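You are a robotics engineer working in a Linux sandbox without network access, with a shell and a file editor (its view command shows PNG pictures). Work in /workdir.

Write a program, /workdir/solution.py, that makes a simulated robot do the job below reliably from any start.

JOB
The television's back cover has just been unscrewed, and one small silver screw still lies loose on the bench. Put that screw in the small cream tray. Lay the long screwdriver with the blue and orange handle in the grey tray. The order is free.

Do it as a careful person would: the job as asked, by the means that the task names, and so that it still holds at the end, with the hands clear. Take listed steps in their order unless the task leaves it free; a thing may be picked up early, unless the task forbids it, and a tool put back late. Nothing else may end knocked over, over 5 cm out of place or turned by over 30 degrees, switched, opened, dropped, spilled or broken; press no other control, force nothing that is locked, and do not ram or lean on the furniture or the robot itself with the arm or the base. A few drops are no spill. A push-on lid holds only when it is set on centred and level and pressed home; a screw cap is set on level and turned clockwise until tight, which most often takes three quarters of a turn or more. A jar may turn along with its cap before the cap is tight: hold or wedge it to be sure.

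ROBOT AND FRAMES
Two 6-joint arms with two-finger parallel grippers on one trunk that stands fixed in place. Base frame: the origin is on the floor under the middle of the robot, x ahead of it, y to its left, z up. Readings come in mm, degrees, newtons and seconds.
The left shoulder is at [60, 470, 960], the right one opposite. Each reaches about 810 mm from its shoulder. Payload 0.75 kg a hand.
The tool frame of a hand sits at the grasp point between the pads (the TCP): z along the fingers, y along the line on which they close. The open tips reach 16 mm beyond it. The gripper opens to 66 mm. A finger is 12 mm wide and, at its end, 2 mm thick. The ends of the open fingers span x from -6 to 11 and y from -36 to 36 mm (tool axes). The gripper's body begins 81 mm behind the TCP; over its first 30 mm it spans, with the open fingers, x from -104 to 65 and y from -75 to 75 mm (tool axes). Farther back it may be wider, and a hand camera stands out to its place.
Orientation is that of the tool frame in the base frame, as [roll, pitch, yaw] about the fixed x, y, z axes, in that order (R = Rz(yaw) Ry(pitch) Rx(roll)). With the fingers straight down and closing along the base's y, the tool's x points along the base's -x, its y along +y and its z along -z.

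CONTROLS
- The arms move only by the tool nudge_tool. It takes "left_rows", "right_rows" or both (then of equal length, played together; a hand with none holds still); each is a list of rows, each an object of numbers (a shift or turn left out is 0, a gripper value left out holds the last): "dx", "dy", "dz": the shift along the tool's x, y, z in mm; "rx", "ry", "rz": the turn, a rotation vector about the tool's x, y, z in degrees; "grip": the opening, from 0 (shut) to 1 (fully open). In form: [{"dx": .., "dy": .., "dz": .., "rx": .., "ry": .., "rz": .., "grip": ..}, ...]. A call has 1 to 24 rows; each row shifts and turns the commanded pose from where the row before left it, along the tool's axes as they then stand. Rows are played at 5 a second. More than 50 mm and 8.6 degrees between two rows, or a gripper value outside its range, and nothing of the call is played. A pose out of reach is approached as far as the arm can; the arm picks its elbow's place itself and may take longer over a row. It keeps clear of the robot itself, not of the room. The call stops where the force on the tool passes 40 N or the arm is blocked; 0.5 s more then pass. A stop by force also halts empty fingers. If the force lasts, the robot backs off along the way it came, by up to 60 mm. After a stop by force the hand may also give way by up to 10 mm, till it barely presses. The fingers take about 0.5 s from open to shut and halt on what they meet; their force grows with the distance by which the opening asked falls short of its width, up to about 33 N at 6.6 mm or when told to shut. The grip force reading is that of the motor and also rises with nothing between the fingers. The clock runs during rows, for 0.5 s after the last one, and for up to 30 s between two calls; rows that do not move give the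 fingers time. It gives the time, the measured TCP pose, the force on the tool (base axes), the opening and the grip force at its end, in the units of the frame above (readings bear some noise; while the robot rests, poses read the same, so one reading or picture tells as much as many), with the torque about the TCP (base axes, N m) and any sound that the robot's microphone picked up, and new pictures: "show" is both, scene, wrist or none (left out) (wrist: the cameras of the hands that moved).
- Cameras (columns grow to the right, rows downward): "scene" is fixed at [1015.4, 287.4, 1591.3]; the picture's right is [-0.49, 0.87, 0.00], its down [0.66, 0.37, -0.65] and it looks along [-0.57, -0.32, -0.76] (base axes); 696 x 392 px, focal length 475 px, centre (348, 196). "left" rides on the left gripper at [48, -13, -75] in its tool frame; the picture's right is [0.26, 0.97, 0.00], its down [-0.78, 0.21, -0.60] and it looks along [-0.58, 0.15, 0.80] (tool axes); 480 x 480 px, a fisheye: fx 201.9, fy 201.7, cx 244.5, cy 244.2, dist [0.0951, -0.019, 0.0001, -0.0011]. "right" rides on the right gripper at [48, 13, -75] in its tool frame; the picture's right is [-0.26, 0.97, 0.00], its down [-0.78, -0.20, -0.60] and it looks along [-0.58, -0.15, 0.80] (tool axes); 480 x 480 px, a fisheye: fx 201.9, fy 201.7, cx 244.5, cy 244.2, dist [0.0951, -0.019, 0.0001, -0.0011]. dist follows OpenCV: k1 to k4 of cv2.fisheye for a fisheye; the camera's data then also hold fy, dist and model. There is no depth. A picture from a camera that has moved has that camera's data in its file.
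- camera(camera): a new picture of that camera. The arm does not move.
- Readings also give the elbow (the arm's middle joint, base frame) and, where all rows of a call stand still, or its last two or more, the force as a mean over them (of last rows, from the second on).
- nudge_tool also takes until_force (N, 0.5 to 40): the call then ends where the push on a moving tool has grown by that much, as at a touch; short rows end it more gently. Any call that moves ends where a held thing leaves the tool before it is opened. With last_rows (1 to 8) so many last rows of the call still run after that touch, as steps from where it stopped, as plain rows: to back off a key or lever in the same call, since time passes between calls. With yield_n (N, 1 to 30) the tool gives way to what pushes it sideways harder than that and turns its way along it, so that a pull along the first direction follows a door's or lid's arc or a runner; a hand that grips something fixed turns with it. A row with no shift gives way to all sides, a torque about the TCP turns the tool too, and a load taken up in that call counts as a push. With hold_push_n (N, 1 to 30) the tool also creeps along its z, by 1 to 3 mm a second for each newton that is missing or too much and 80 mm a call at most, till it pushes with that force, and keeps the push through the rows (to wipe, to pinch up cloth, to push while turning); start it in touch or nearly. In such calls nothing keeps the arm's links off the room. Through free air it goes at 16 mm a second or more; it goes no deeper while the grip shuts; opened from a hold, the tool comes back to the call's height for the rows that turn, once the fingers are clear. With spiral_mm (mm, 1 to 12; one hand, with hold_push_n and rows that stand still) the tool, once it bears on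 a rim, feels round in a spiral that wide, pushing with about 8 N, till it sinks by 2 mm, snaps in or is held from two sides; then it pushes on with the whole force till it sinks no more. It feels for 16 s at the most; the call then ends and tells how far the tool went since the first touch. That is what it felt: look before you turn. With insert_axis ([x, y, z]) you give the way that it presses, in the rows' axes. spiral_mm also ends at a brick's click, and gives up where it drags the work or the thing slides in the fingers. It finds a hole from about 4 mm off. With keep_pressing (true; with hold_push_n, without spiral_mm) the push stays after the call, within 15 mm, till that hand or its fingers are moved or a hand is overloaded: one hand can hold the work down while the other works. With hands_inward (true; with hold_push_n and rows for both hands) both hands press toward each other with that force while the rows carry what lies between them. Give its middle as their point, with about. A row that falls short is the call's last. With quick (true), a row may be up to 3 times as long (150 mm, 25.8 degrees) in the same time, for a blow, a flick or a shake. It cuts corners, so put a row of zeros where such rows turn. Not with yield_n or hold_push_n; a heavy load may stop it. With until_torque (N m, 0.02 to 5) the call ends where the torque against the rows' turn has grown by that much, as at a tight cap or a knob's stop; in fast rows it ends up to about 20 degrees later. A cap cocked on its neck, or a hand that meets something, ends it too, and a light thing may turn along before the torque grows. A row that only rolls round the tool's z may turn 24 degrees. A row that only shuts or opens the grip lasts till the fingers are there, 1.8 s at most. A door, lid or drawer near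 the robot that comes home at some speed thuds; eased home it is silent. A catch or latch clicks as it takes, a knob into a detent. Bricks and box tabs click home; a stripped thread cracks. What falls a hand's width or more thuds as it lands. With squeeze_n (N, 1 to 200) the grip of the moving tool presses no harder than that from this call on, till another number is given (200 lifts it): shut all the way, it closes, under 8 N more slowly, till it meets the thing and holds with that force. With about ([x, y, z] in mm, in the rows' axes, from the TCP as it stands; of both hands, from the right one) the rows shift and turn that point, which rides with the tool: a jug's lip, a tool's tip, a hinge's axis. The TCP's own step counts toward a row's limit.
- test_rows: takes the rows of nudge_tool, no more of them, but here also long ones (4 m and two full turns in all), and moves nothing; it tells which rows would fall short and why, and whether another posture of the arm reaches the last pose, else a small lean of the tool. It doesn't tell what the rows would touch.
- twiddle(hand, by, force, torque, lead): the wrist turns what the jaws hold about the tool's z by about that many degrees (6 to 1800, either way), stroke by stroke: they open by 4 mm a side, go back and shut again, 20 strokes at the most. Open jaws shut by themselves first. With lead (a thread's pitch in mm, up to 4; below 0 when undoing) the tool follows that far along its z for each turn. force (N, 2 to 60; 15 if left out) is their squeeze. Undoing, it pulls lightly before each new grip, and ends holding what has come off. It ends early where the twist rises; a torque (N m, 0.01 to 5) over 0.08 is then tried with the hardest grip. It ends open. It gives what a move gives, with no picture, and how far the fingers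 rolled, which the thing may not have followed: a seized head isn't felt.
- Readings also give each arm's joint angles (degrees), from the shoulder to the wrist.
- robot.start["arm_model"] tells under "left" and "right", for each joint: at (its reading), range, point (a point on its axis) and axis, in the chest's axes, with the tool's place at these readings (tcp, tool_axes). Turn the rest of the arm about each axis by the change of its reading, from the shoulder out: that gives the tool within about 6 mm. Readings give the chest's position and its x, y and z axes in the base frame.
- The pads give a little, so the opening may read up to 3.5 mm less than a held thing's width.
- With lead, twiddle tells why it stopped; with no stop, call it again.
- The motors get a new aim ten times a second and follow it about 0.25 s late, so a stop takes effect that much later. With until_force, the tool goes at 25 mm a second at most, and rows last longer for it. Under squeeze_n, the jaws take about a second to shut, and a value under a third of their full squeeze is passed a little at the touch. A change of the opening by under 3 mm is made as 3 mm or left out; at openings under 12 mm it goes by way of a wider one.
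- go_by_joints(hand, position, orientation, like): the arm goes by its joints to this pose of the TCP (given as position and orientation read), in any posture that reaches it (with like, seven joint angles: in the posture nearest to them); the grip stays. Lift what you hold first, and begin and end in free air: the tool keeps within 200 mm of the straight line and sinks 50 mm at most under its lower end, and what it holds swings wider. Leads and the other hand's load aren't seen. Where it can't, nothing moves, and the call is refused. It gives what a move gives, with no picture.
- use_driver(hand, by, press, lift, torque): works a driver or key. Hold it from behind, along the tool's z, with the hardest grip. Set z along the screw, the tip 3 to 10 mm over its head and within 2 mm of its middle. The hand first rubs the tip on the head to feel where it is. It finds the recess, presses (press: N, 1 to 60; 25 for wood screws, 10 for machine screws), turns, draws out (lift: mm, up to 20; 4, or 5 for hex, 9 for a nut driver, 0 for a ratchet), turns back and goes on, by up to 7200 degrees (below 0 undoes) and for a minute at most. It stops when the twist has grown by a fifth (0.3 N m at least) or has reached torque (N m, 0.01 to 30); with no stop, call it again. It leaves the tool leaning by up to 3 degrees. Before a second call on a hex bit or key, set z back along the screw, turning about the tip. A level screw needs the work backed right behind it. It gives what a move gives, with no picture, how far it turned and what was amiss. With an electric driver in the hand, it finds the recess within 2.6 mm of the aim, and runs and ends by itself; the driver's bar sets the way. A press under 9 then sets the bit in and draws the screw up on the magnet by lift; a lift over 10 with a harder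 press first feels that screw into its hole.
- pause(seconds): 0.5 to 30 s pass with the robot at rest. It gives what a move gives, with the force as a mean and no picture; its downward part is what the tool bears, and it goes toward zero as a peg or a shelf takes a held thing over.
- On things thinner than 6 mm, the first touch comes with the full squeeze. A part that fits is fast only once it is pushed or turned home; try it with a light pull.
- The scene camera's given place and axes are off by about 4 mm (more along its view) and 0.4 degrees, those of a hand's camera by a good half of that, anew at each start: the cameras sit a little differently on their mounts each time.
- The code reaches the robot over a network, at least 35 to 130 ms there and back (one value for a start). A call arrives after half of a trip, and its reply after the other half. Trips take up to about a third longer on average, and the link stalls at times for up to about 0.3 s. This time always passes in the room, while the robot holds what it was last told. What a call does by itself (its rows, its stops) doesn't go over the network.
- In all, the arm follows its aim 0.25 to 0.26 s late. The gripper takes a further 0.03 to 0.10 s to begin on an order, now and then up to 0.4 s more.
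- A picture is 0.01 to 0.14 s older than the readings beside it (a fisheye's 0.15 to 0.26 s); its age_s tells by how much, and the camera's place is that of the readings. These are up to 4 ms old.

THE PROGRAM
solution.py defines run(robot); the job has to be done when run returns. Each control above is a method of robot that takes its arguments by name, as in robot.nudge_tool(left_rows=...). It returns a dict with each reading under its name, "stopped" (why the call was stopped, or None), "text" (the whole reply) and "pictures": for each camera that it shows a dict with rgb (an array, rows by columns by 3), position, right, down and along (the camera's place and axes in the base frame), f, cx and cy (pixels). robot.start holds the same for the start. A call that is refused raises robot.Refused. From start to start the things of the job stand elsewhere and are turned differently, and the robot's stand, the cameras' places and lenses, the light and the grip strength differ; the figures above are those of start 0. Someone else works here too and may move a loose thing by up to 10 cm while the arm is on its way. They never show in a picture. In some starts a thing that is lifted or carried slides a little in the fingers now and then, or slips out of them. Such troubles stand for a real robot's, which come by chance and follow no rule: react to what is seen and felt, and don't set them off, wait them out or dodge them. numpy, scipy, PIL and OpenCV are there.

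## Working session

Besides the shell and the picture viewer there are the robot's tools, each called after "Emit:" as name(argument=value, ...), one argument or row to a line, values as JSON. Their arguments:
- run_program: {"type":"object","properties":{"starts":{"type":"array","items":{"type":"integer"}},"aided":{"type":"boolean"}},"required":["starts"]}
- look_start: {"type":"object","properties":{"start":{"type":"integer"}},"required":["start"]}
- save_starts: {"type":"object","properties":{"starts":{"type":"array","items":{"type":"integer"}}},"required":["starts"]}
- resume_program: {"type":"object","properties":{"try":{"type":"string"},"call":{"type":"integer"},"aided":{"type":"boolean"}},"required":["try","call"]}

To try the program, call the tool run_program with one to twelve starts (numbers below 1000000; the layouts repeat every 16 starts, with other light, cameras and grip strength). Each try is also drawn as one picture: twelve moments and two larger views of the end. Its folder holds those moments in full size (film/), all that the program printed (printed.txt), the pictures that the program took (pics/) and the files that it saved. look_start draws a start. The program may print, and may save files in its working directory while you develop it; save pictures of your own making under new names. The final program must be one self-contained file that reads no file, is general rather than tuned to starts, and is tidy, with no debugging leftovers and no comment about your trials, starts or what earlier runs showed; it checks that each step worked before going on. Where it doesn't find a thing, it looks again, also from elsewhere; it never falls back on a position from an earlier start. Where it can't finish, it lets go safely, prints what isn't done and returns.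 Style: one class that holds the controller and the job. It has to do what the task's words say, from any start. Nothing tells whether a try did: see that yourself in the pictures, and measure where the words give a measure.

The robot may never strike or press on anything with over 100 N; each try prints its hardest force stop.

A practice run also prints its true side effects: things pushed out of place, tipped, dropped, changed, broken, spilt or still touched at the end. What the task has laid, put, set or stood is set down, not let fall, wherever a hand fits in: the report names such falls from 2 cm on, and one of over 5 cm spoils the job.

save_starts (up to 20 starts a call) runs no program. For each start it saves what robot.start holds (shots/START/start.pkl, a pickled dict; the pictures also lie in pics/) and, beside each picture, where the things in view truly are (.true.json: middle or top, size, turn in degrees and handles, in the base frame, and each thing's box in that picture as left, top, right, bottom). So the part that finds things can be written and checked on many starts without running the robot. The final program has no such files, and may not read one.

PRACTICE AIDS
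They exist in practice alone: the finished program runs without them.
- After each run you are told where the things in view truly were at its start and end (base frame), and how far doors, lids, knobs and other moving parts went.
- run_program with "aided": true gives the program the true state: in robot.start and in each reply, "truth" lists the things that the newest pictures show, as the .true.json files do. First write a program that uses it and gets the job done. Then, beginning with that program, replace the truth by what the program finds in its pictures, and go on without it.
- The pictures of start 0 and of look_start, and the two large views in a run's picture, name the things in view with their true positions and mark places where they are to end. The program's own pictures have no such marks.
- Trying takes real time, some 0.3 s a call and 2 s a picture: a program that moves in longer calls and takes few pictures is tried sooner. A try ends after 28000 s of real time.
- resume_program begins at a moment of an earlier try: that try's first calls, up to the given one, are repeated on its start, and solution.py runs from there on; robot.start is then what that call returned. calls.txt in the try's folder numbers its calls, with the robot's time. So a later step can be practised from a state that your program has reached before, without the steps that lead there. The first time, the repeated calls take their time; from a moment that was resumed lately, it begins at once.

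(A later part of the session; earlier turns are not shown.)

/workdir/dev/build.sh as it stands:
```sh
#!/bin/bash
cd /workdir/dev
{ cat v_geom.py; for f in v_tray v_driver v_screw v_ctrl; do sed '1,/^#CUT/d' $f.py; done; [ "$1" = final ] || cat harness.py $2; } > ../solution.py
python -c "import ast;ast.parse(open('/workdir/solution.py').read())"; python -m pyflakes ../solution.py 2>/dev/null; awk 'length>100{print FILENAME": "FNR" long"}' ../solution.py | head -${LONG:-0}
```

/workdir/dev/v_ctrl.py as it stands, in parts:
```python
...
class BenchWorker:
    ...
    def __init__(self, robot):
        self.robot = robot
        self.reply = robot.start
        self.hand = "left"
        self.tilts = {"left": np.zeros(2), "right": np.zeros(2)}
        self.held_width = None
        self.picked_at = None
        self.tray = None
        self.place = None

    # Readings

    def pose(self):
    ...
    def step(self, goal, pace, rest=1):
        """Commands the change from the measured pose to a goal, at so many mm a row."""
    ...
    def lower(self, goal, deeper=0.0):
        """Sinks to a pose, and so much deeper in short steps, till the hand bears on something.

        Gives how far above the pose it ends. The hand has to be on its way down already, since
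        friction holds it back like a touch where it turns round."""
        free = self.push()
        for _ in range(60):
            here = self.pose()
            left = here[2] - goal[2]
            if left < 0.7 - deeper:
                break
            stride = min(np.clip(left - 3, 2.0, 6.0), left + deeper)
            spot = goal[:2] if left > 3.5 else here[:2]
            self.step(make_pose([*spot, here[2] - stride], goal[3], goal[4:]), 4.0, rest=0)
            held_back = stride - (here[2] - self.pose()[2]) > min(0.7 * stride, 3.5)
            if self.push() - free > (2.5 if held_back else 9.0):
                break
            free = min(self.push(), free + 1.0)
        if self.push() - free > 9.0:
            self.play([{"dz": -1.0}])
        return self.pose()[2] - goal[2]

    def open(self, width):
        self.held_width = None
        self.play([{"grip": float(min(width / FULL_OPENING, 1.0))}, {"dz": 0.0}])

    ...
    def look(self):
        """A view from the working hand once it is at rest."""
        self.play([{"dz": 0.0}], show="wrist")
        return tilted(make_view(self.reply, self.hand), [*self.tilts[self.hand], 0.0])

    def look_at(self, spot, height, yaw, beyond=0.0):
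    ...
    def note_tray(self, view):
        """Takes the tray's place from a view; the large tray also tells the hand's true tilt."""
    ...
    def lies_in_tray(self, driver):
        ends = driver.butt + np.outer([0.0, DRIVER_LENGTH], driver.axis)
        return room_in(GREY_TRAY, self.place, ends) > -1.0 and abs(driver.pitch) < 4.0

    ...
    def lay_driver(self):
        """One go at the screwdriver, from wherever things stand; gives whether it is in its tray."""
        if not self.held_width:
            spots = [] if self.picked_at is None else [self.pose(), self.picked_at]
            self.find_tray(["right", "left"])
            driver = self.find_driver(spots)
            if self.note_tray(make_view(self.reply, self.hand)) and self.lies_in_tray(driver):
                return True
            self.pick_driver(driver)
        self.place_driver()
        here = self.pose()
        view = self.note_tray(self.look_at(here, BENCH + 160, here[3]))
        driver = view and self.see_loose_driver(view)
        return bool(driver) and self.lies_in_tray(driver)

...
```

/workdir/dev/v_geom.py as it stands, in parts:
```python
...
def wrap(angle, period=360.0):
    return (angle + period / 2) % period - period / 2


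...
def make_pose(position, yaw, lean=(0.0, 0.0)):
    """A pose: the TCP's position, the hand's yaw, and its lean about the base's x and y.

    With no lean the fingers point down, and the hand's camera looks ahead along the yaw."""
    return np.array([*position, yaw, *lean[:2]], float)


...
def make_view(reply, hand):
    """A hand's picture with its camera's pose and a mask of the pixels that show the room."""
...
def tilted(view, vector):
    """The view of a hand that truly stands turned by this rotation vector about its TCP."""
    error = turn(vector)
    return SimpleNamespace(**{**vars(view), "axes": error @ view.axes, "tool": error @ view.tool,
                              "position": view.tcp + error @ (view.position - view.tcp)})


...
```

Emit:
run_program(
  starts=[100,101],
)

```text
start 100: the program ran to its end; ended at 122 s after 92 calls; force stops 0; side effects: none; picture: runs/007_start100/film.png
truly, at the start (base frame, mm): cover screw middle [457.0, 463.0, 723.0], turned -129.0 degrees; screw tray top [269.0, 436.0, 722.0], turned -133.0 degrees; cross-head screwdriver middle [412.0, 11.0, 733.0], turned 114.0 degrees; scrap tray top [470.0, -330.0, 722.0], turned -90.0 degrees; television back cover middle [691.0, 153.0, 933.0], turned -59.0 degrees; screw tray middle [269.0, 436.0, 729.0], turned -133.0 degrees; tube television middle [691.0, 153.0, 878.0], turned -59.0 degrees; scrap tray middle [470.0, -330.0, 745.0], turned -90.0 degrees
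truly, at the end (base frame, mm): cover screw middle [266.0, 436.0, 726.0], turned -81.0 degrees; screw tray top [269.0, 436.0, 722.0], turned -133.0 degrees; cross-head screwdriver middle [459.0, -329.0, 736.0], turned 119.0 degrees; scrap tray top [470.0, -330.0, 722.0], turned -90.0 degrees; screw tray middle [269.0, 436.0, 729.0], turned -133.0 degrees; scrap tray middle [470.0, -330.0, 745.0], turned -90.0 degrees; multimeter dial middle [531.0, -563.0, 753.0], turned to 0.0 degrees (shut 0.0, open 340.0); power supply board middle [642.0, -420.0, 727.0], turned -169.0 degrees; dark green circuit board middle [622.0, -471.0, 722.0], turned 147.0 degrees; black multimeter middle [535.0, -558.0, 735.0], turned -142.0 degrees; black lead plug middle [493.0, -593.0, 751.0], turned -142.0 degrees; black test lead middle [489.0, -569.0, 727.0]; red lead plug middle [505.0, -608.0, 750.0], turned -142.0 degrees; red test probe middle [687.0, -520.0, 735.0], turned -8.0 degrees; red test lead middle [462.0, -603.0, 722.0]; radio circuit board middle [659.0, -534.0, 728.0], turned -115.0 degrees
truly, parts that move: yellow notebook cover turns from 0 (shut) to 180 (open) degrees: -0 at the start, -0 to -0 on the way, -0 at the end; blue notebook cover turns from 0 (shut) to 180 (open) degrees: -0 at the start, -0 to -0 on the way, -0 at the end; timer start key slides from 0 (shut) to 2 (open) mm: -0 at the start, -0 to -0 on the way, -0 at the end; timer second key slides from 0 (shut) to 2 (open) mm: -0 at the start, -0 to -0 on the way, -0 at the end; timer minute key slides from 0 (shut) to 2 (open) mm: -0 at the start, -0 to -0 on the way, -0 at the end; multimeter dial turns from 0 (shut) to 340 (open) degrees: 0 at the start, 0 to 0 on the way, 0 at the end
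Done: the screw is in the cream tray.
Done: the screwdriver is in the grey tray.

start 101: the program ran to its end; ended at 126 s after 91 calls; force stops 0; side effects: none; picture: runs/007_start101/film.png
truly, at the start (base frame, mm): cover screw middle [457.0, 413.0, 723.0], turned -129.0 degrees; screw tray top [279.0, 428.0, 722.0], turned 92.0 degrees; cross-head screwdriver middle [412.0, -39.0, 733.0], turned 114.0 degrees; television back cover middle [691.0, 103.0, 933.0], turned -59.0 degrees; screw tray middle [279.0, 428.0, 729.0], turned 92.0 degrees; tube television middle [691.0, 103.0, 878.0], turned -59.0 degrees; blue mains tester middle [515.0, 524.0, 727.0], turned -87.0 degrees; scrap tray middle [470.0, -380.0, 745.0], turned -90.0 degrees; yellow notebook cover middle [639.0, 568.0, 728.0], turned to -0.0 degrees (shut 0.0, open 180.0); yellow notebook middle [639.0, 567.0, 725.0], turned -80.0 degrees
truly, at the end (base frame, mm): cover screw middle [276.0, 430.0, 726.0], turned -93.0 degrees; screw tray top [279.0, 428.0, 722.0], turned 92.0 degrees; cross-head screwdriver middle [459.0, -379.0, 736.0], turned 120.0 degrees; scrap tray top [470.0, -380.0, 722.0], turned -90.0 degrees; screw tray middle [279.0, 428.0, 729.0], turned 92.0 degrees; scrap tray middle [470.0, -380.0, 745.0], turned -90.0 degrees; multimeter dial middle [531.0, -613.0, 753.0], turned to 0.0 degrees (shut 0.0, open 340.0); power supply board middle [642.0, -470.0, 727.0], turned -169.0 degrees; dark green circuit board middle [622.0, -521.0, 722.0], turned 147.0 degrees; black multimeter middle [535.0, -608.0, 735.0], turned -142.0 degrees; black test lead middle [489.0, -619.0, 727.0]; red test probe middle [687.0, -570.0, 735.0], turned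 -8.0 degrees; radio circuit board middle [659.0, -584.0, 728.0], turned -115.0 degrees; red test lead middle [462.0, -653.0, 722.0]; black test probe middle [686.0, -592.0, 734.0], turned -34.0 degrees; blue mains tester middle [515.0, 524.0, 727.0], turned -87.0 degrees
truly, parts that move: yellow notebook cover turns from 0 (shut) to 180 (open) degrees: -0 at the start, -0 to -0 on the way, -0 at the end; blue notebook cover turns from 0 (shut) to 180 (open) degrees: -0 at the start, -0 to -0 on the way, -0 at the end; timer start key slides from 0 (shut) to 2 (open) mm: -0 at the start, -0 to -0 on the way, -0 at the end; timer second key slides from 0 (shut) to 2 (open) mm: -0 at the start, -0 to -0 on the way, -0 at the end; timer minute key slides from 0 (shut) to 2 (open) mm: -0 at the start, -0 to -0 on the way, -0 at the end; multimeter dial turns from 0 (shut) to 340 (open) degrees: 0 at the start, 0 to 0 on the way, 0 at the end
Done: the screw is in the cream tray.
Done: the screwdriver is in the grey tray.
```

View /workdir/runs/007_start100/film.png

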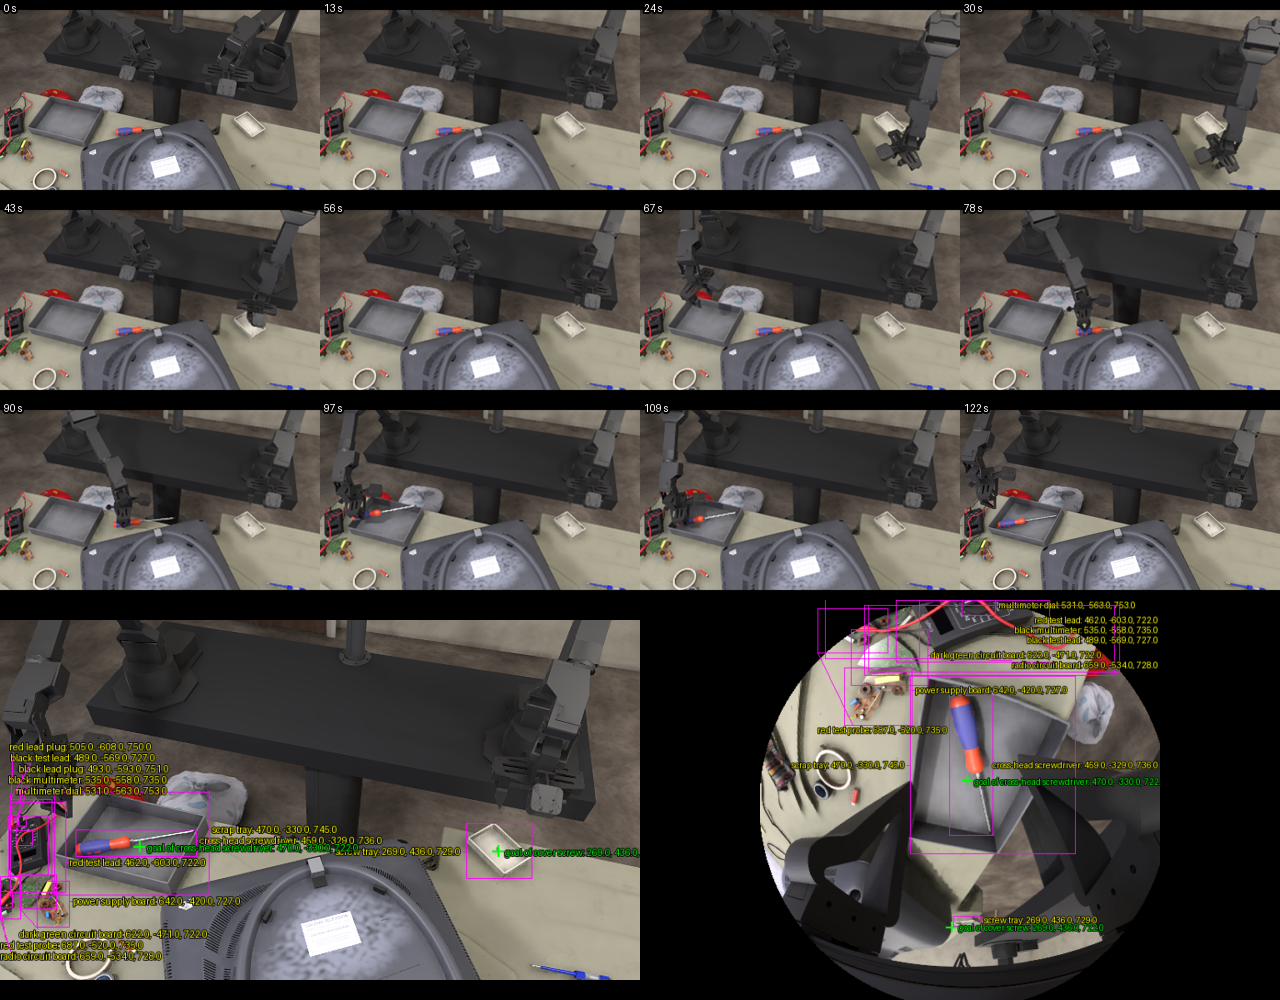

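```bash
cd /workdir
cut -c1-165 runs/007_start100/trace.txt | sed 's/put_screw>//;s/lay_driver>//;s/>play//'
```

```text
1 2.0 find_tray>survey>travel>move [343.2, 418.8, 1014.6, -0.1, 0.0, 1.0] F [13.5, -3.5, 3.3] w 66.1 0.1 
2 3.4 find_tray>survey>travel>move [339.2, 420.0, 957.0, -0.0, -0.6, -2.0] F [0.9, -0.8, 6.5] w 66.1 0.0 
3 4.1 find_tray>survey>look [339.1, 420.0, 956.7, -0.0, -0.6, -2.0] F [0.5, -0.9, 6.7] w 66.1 0.1 
    see_tray ([273.5, 433.5, 47.1], [-0.1, -0.9], [0.49, 0.55, 0.55, 0.8])
4 7.2 find_tray>look_at_tray>look_at>travel>move [306.7, 431.6, 913.9, 0.1, 0.2, 1.4] F [13.4, -3.5, 0.0] w 66.1 0.1 
5 8.7 find_tray>look_at_tray>look_at>travel>move [312.1, 434.1, 854.9, -0.0, -0.1, -1.5] F [1.6, -2.1, 7.3] w 66.1 0.1 
6 9.5 find_tray>look_at_tray>look_at>look [311.9, 434.1, 854.7, -0.0, -0.1, -1.5] F [1.2, -1.3, 6.6] w 66.1 0.1 
    see_tray ([268.7, 433.0, 46.8], [-0.0, -0.1], [0.55, 0.55, 0.77, 0.82])
7 11.1 find_screw>survey>travel>rise>move [305.0, 435.9, 870.7, -0.0, 0.1, 0.5] F [1.0, -1.0, -11.7] w 66.1 0.1 
8 12.1 find_screw>survey>travel>rise>move [312.2, 435.0, 880.4, -0.0, -0.1, -1.2] F [0.3, 0.9, -11.0] w 66.1 0.1 
9 13.4 find_screw>survey>travel>move [340.8, 420.8, 949.7, 0.0, 0.2, -0.2] F [0.7, 1.2, -9.1] w 66.1 0.0 
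10 14.2 find_screw>survey>look [340.9, 420.8, 950.0, 0.0, 0.1, -0.3] F [0.4, 1.5, -8.5] w 66.1 0.1 
    see_screws [([458.0, 458.4], [129.6, 1.9], False), ([327.1, 451.1], [126.0, 3.9], False)]
11 16.9 find_screw>look_at>travel>move [458.7, 455.3, 885.2, -50.4, -0.4, -1.0] F [-14.5, -0.1, -0.7] w 66.1 0.0 
12 18.3 find_screw>look_at>travel>move [462.8, 458.0, 807.6, -50.4, -0.1, -0.6] F [2.8, -0.2, 5.9] w 66.1 0.0 
13 19.1 find_screw>look_at>look [462.6, 458.0, 807.4, -50.4, 0.0, -0.5] F [2.7, -0.5, 5.7] w 66.1 0.1 
    see_screws [([453.4, 462.3], [119.7, 1.1], False), ([483.4, 374.7], [68.9, 8.5], False)]
14 20.5 pick_screw>open [462.0, 458.4, 806.8, -50.5, 0.1, -0.6] F [4.1, -0.8, 5.5] w 28.0 0.1 
15 22.1 pick_screw>move [454.9, 461.1, 772.6, -59.8, 0.1, 0.1] F [3.7, -0.7, 5.6] w 28.0 0.0 
16 22.9 pick_screw>look [454.7, 461.2, 772.3, -59.8, 0.1, 0.1] F [2.7, -0.2, 5.4] w 28.0 0.1 
    see_screws [([453.7, 462.3], [123.5, 1.4], False)]
17 24.3 pick_screw>move [454.0, 462.7, 760.5, -57.0, -0.2, -0.1] F [2.2, -0.7, 6.3] w 28.0 0.1 
18 25.3 pick_screw>lower [452.6, 462.8, 754.5, -56.8, -0.2, 0.1] F [-0.3, -0.8, 5.0] w 28.0 0.0 
19 26.2 pick_screw>lower [451.3, 463.1, 746.8, -56.3, -0.1, 0.4] F [-4.6, 1.1, 5.2] w 28.0 0.1 
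20 27.2 pick_screw>lower [451.4, 463.1, 740.0, -56.3, 0.2, 0.4] F [-12.8, 1.5, 6.7] w 28.0 0.1 
21 28.1 pick_screw>lower [454.4, 462.8, 739.2, -56.3, 0.2, -0.2] F [-9.9, 0.8, 7.1] w 28.0 0.1 
22 28.9 pick_screw>lower [454.1, 462.2, 736.4, -56.6, -0.1, -0.1] F [-13.0, 0.6, 6.2] w 28.0 0.0 
23 29.7 pick_screw>lower [454.4, 462.2, 736.3, -56.7, -0.1, -0.1] F [-13.5, 0.2, 11.1] w 27.6 0.1 
24 31.1 pick_screw>grasp [456.5, 462.2, 736.2, -56.5, -0.1, -0.4] F [-10.7, 0.8, 9.1] w 2.4 32.8 
25 32.6 place_screw>rise>move [450.9, 462.1, 765.2, -56.6, -0.1, 1.4] F [4.3, 0.3, -10.2] w 2.4 33.5 
26 33.8 place_screw>rise>move [455.3, 462.1, 782.4, -56.5, -0.1, 0.0] F [0.7, 1.2, -7.8] w 2.4 33.3 
27 37.0 place_screw>look_at>travel>move [315.9, 434.1, 785.0, -0.2, 0.1, -0.9] F [12.7, -1.4, -8.5] w 2.4 32.8 
28 37.8 place_screw>look_at>look [315.7, 434.1, 785.0, -0.2, 0.1, -0.9] F [12.0, 1.0, -7.4] w 2.4 33.2 
    see_tray ([267.5, 432.4, 46.8], [0.2, 0.1], [0.65, 0.7, 0.74, 0.75])
29 39.6 place_screw>travel>move [269.2, 432.2, 783.3, 0.5, 0.1, -0.6] F [11.7, -0.7, -9.4] w 2.4 32.4 
30 40.9 place_screw>move [270.5, 430.8, 770.8, -0.0, -0.2, -1.1] F [-0.3, -1.6, 7.0] w 2.4 32.8 
31 41.9 place_screw>move [267.6, 431.6, 767.0, -0.5, -0.0, -0.2] F [-3.9, -0.9, 5.4] w 2.4 33.1 
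32 42.9 place_screw>lower [266.9, 432.5, 761.7, -0.2, 0.1, 0.1] F [-1.7, -1.0, 7.0] w 2.4 33.1 
33 43.9 place_screw>lower [265.8, 433.0, 754.8, -0.0, 0.1, 0.4] F [-4.4, -1.0, 8.3] w 2.4 33.2 
34 44.8 place_screw>lower [266.1, 432.9, 748.4, 0.4, -0.1, 0.3] F [-6.9, 0.0, 8.0] w 2.4 33.4 
35 46.0 place_screw>lower [267.8, 433.2, 744.2, -0.1, 0.1, -0.2] F [-6.2, -1.0, 7.7] w 2.4 33.3 
36 46.8 place_screw>lower [268.0, 433.0, 742.1, -0.0, -0.1, -0.3] F [-4.8, -0.9, 7.9] w 2.4 32.9 
37 47.6 place_screw>lower [268.2, 433.2, 740.4, 0.0, -0.0, -0.0] F [-8.6, 0.5, 6.7] w 2.4 32.8 
38 50.0 place_screw>open [267.3, 432.7, 740.5, -0.1, -0.2, 0.2] F [2.6, -1.8, 0.8] w 14.3 0.1 
39 52.0 look_at>travel>rise>move [263.3, 433.8, 803.4, -0.0, 0.3, 1.6] F [-0.8, 2.0, -13.0] w 14.3 0.0 
40 53.2 look_at>travel>move [293.9, 431.0, 820.4, -0.1, -0.2, -0.1] F [-3.5, -1.3, -8.2] w 14.3 0.1 
41 53.9 look_at>look [294.2, 431.0, 820.6, -0.1, -0.3, -0.1] F [-3.0, -0.9, -8.3] w 14.3 0.0 
    see_tray ([267.5, 433.1, 46.6], [0.4, 0.2], [0.61, 0.72, 0.74, 0.85])
    see_screws [([264.8, 433.5], [-172.8, 1.2], True), ([258.7, 374.1], [180.0, 11.6], True)]
42 56.4 withdraw>rise>move [293.5, 432.1, 898.7, 0.3, -0.0, 0.3] F [1.3, 0.9, -10.1] w 14.3 0.0 
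43 57.8 withdraw>open [293.9, 432.0, 900.4, 0.4, -0.2, -0.1] F [2.7, -2.2, -8.2] w 66.1 0.0 
44 61.1 find_tray>survey>travel>move [400.1, -339.2, 974.8, 89.8, 0.4, 1.0] F [14.6, 6.9, 1.9] w 66.1 0.1 
45 61.9 find_tray>survey>look [400.1, -339.3, 974.8, 89.8, 0.4, 1.0] F [14.3, 5.8, 1.2] w 66.1 0.1 
    see_tray ([471.9, -327.1, 94.5], [2.2, 0.5], [0.54, 0.57, 0.58, 0.58])
46 64.2 find_tray>look_at_tray>look_at>travel>move [470.8, -294.8, 978.7, 90.1, -1.3, -1.8] F [-12.8, -7.7, -4.8] w 66.1 0.1 
47 65.6 find_tray>look_at_tray>look_at>travel>move [474.4, -290.7, 902.6, 90.0, -2.1, -0.8] F [2.6, 0.7, 6.1] w 66.1 0.0 
48 66.3 find_tray>look_at_tray>look_at>look [474.3, -290.7, 902.3, 90.1, -2.1, -0.8] F [2.3, 0.5, 5.8] w 66.1 0.1 
    see_tray ([474.6, -331.3, 94.8], [0.1, 0.1], [0.61, 0.63, 0.7, 0.73])
49 67.3 find_driver>look [474.5, -290.7, 901.9, 90.1, -2.1, -0.8] F [1.0, -0.2, 5.3] w 66.1 0.0 
    see_driver ([388.1, 1.5, 735.8], [120.0, 0.5, 0.6, 4.2])
50 69.8 find_driver>look_at>travel>move [416.3, -81.0, 885.5, 119.7, -3.0, -0.3] F [-14.4, -17.7, -1.2] w 66.1 0.0 
51 70.6 find_driver>look_at>look [415.9, -80.6, 885.5, 119.8, -3.0, -0.3] F [-8.8, -11.3, -0.3] w 66.1 0.1 
    see_driver ([409.2, 10.8, 735.3], [119.1, 0.3, 0.5, 5.1])
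    see_tray None
52 72.9 pick_driver>open [415.4, -79.6, 884.9, 119.8, -2.9, -0.5] F [4.3, 5.3, 5.1] w 47.9 0.2 
53 74.5 pick_driver>move [448.4, -58.4, 821.4, 119.5, 3.2, -10.0] F [-0.7, 1.2, 5.6] w 47.9 0.1 
54 75.8 pick_driver>move [447.5, -61.4, 793.2, 119.3, 3.4, -9.9] F [-1.5, -1.9, 5.8] w 47.9 0.0 
55 76.6 pick_driver>look [447.7, -61.3, 793.0, 119.2, 3.4, -9.9] F [1.3, 1.7, 5.9] w 47.9 0.0 
    see_driver ([407.5, 7.8, 734.4], [119.3, -0.2, 0.7, 4.7])
56 78.0 pick_driver>move [446.6, -66.2, 781.8, 118.9, 3.0, -10.4] F [1.6, 1.2, 4.8] w 47.9 0.0 
57 79.0 pick_driver>lower [445.9, -67.4, 773.2, 119.0, 2.7, -10.2] F [-6.8, -6.4, 3.9] w 47.9 0.0 
58 80.0 pick_driver>lower [445.9, -66.5, 765.8, 119.2, 2.6, -10.0] F [-10.8, -13.5, 5.8] w 47.9 0.0 
59 81.0 pick_driver>lower [447.3, -64.5, 760.3, 119.5, 3.1, -10.3] F [-11.4, -13.7, 5.1] w 47.9 0.1 
60 82.0 pick_driver>lower [447.0, -64.9, 753.8, 119.5, 2.9, -10.2] F [-10.8, -13.3, 6.5] w 47.9 0.1 
61 83.0 pick_driver>lower [447.2, -65.2, 748.1, 118.9, 2.7, -10.4] F [-9.6, -11.0, 5.2] w 47.9 0.0 
62 83.7 pick_driver>lower [447.2, -63.5, 745.0, 119.2, 3.2, -10.4] F [-6.4, -7.8, 5.6] w 47.9 0.1 
63 84.6 pick_driver>lower [448.2, -62.1, 745.1, 119.3, 3.5, -10.6] F [1.8, 1.3, 3.8] w 47.9 0.1 
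64 85.4 pick_driver>lower [447.0, -64.0, 743.5, 119.2, 3.2, -10.6] F [1.4, 2.1, 4.2] w 47.9 0.0 
65 86.2 pick_driver>lower [444.9, -66.2, 739.5, 119.2, 2.5, -10.0] F [-10.9, -13.4, 4.3] w 47.9 0.1 
66 87.5 pick_driver>grasp [444.7, -66.5, 739.4, 119.2, 2.2, -10.0] F [-6.3, -6.1, 5.4] w 29.4 32.3 
67 89.7 place_driver>rise>move [439.1, -72.7, 784.4, 119.6, 0.2, -8.2] F [0.3, -0.1, -10.0] w 29.4 32.6 
68 91.1 place_driver>rise>move [443.9, -66.4, 813.8, 119.4, 2.2, -9.9] F [0.7, 0.3, -9.6] w 29.4 32.9 
69 91.9 place_driver>plan_laying>look [444.0, -66.2, 814.2, 119.4, 2.2, -9.9] F [2.2, 1.1, -10.9] w 29.4 32.8 
    see_driver ([404.1, 8.7, 808.9], [119.2, -0.7, 1.2, 4.3])
    laying_pose [512.4, -400.9, 741.9, 124.4, 0.1, 0.1]
70 97.3 place_driver>travel>move [510.4, -393.6, 817.8, 124.3, 0.1, -0.9] F [-7.3, -0.9, -6.3] w 29.4 33.2 
71 98.1 place_driver>plan_laying>look [510.6, -393.7, 818.1, 124.3, 0.1, -0.9] F [-6.3, 0.1, -5.2] w 29.4 33.1 
    see_driver ([463.4, -322.7, 816.0], [124.0, 0.3, 1.3, 4.3])
    see_tray ([464.3, -334.1, 95.2], [0.1, -0.4], [0.58, 0.67, 0.73, 0.83])
    laying_pose [501.8, -404.1, 740.0, 124.6, 1.3, 0.9]
72 99.3 place_driver>travel>move [505.0, -403.3, 814.2, 124.3, -1.0, 0.2] F [10.8, 1.9, -5.2] w 29.4 32.5 
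73 100.1 place_driver>plan_laying>look [504.5, -403.5, 814.3, 124.3, -1.0, 0.3] F [6.3, 1.7, -5.0] w 29.4 33.5 
    see_driver ([457.3, -332.6, 811.8], [124.2, 0.1, 1.4, 4.3])
    see_tray ([463.7, -333.2, 95.0], [0.1, 0.2], [0.58, 0.61, 0.62, 0.78])
    laying_pose [501.2, -403.1, 740.3, 124.4, 1.1, 0.8]
74 101.7 place_driver>move [504.5, -403.4, 809.4, 124.3, -0.9, -0.7] F [3.5, 0.0, 4.7] w 29.4 32.8 
75 103.0 place_driver>move [502.2, -403.6, 797.8, 124.7, -1.8, -0.0] F [-0.7, -0.2, 3.9] w 29.4 33.0 
76 104.0 place_driver>lower [500.4, -402.5, 791.4, 124.4, -1.6, 0.5] F [-6.3, -1.5, 2.7] w 29.4 33.1 
77 105.0 place_driver>lower [501.5, -402.3, 786.2, 124.4, -1.5, 0.2] F [0.0, 0.5, 5.0] w 29.4 32.9 
78 106.0 place_driver>lower [501.1, -402.3, 779.8, 124.4, -1.4, 0.1] F [3.0, 2.1, 4.7] w 29.4 33.0 
79 106.9 place_driver>lower [500.0, -402.6, 773.3, 124.4, -1.5, 0.4] F [-5.2, 0.3, 3.8] w 29.4 33.4 
80 107.9 place_driver>lower [498.6, -403.5, 766.5, 124.4, -1.5, 1.0] F [-11.3, -0.9, 4.0] w 29.4 32.7 
81 108.9 place_driver>lower [502.2, -404.0, 760.9, 124.5, -1.3, 0.2] F [-6.0, -0.4, 4.5] w 29.4 32.3 
82 109.9 place_driver>lower [503.2, -403.6, 756.6, 124.5, -1.2, -0.1] F [-1.9, -0.3, 4.8] w 29.4 33.0 
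83 110.8 place_driver>lower [501.4, -403.8, 750.7, 124.5, -1.3, 0.3] F [-4.6, -1.3, 4.0] w 29.4 32.8 
84 111.8 place_driver>lower [500.0, -403.4, 744.0, 124.4, -1.4, 0.6] F [-5.4, -2.3, 5.7] w 29.4 33.3 
85 112.6 place_driver>lower [501.1, -402.8, 743.8, 124.3, -1.7, 0.3] F [-12.7, -2.8, 9.5] w 29.4 32.8 
86 113.8 place_driver>open [501.8, -402.5, 741.7, 124.3, -1.6, 0.1] F [-4.8, -1.9, 4.6] w 41.3 0.1 
87 116.7 look_at>travel>rise>move [498.0, -403.0, 850.4, 124.2, -2.0, 2.1] F [2.3, -0.1, -9.6] w 41.3 0.0 
88 117.9 look_at>travel>rise>move [501.0, -402.4, 871.1, 124.3, -1.7, 0.4] F [-0.1, -0.4, -9.1] w 41.3 0.0 
89 118.9 look_at>travel>move [503.1, -403.6, 881.6, 124.2, -2.2, -0.8] F [12.5, 0.9, -4.1] w 41.3 0.0 
90 119.7 look_at>look [503.2, -403.5, 881.8, 124.3, -2.2, -0.9] F [12.3, 0.8, -4.1] w 41.3 0.1 
    see_tray ([464.5, -333.4, 94.9], [0.1, -0.2], [0.65, 0.71, 0.73, 0.73])
    see_driver ([453.3, -332.7, 737.3], [124.2, 0.9, 0.9, 5.2])
    see_driver ([454.0, -334.1, 743.0], [124.1, 0.7, 0.6, 5.0])
91 121.1 withdraw>rise>move [502.7, -403.9, 898.0, 124.2, -2.3, -0.9] F [0.9, -1.6, -8.6] w 41.3 0.1 
92 122.3 withdraw>open [502.5, -403.2, 899.3, 124.4, -2.4, -0.8] F [0.7, -0.6, -7.5] w 66.1 0.1 
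```

```bash
cd /workdir; ls runs/007_start100 runs/007_start100/film | head -40 | tr '\n' ' '; head -3 runs/007_start100/calls.txt | cut -c1-200; cd dev; python - <<'E'
s=open('v_ctrl.py').read()
s=s.replace('''            spot = goal[:2] if left > 3.5 else here[:2]
            self.step(make_pose([*spot, here[2] - stride], goal[3], goal[4:]), 4.0, rest=0)
''','''            aim = here + (0.6 if left > 3.5 else 0.0) * wrap(goal - here)
            aim[2] = here[2] - stride
            self.step(aim, 4.0, rest=0)
''')
s=s.replace('''        self.place = None

''','''        self.place = None
        self.view = None

''',1)
s=s.replace('''        return tilted(make_view(self.reply, self.hand), [*self.tilts[self.hand], 0.0])
''','''        self.view = tilted(make_view(self.reply, self.hand), [*self.tilts[self.hand], 0.0])
        return self.view
''')
s=s.replace("if self.note_tray(make_view(self.reply, self.hand)) and self.lies_in_tray(driver):","if self.lies_in_tray(driver) and self.note_tray(self.view) and self.lies_in_tray(driver):")
open('v_ctrl.py','w').write(s)
E
./build.sh
```

```text
runs/007_start100: calls.txt film film.png log.pkl pics printed.txt solution.py trace.txt  runs/007_start100/film: 00_0s.png 01_13s.png 02_24s.png 03_30s.png 04_43s.png 05_56s.png 06_67s.png 07_78s.png 08_90s.png 09_97s.png 10_109s.png 11_122s.png 1 2.0 s nudge_tool
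2 3.4 s nudge_tool
3 4.1 s nudge_tool
```

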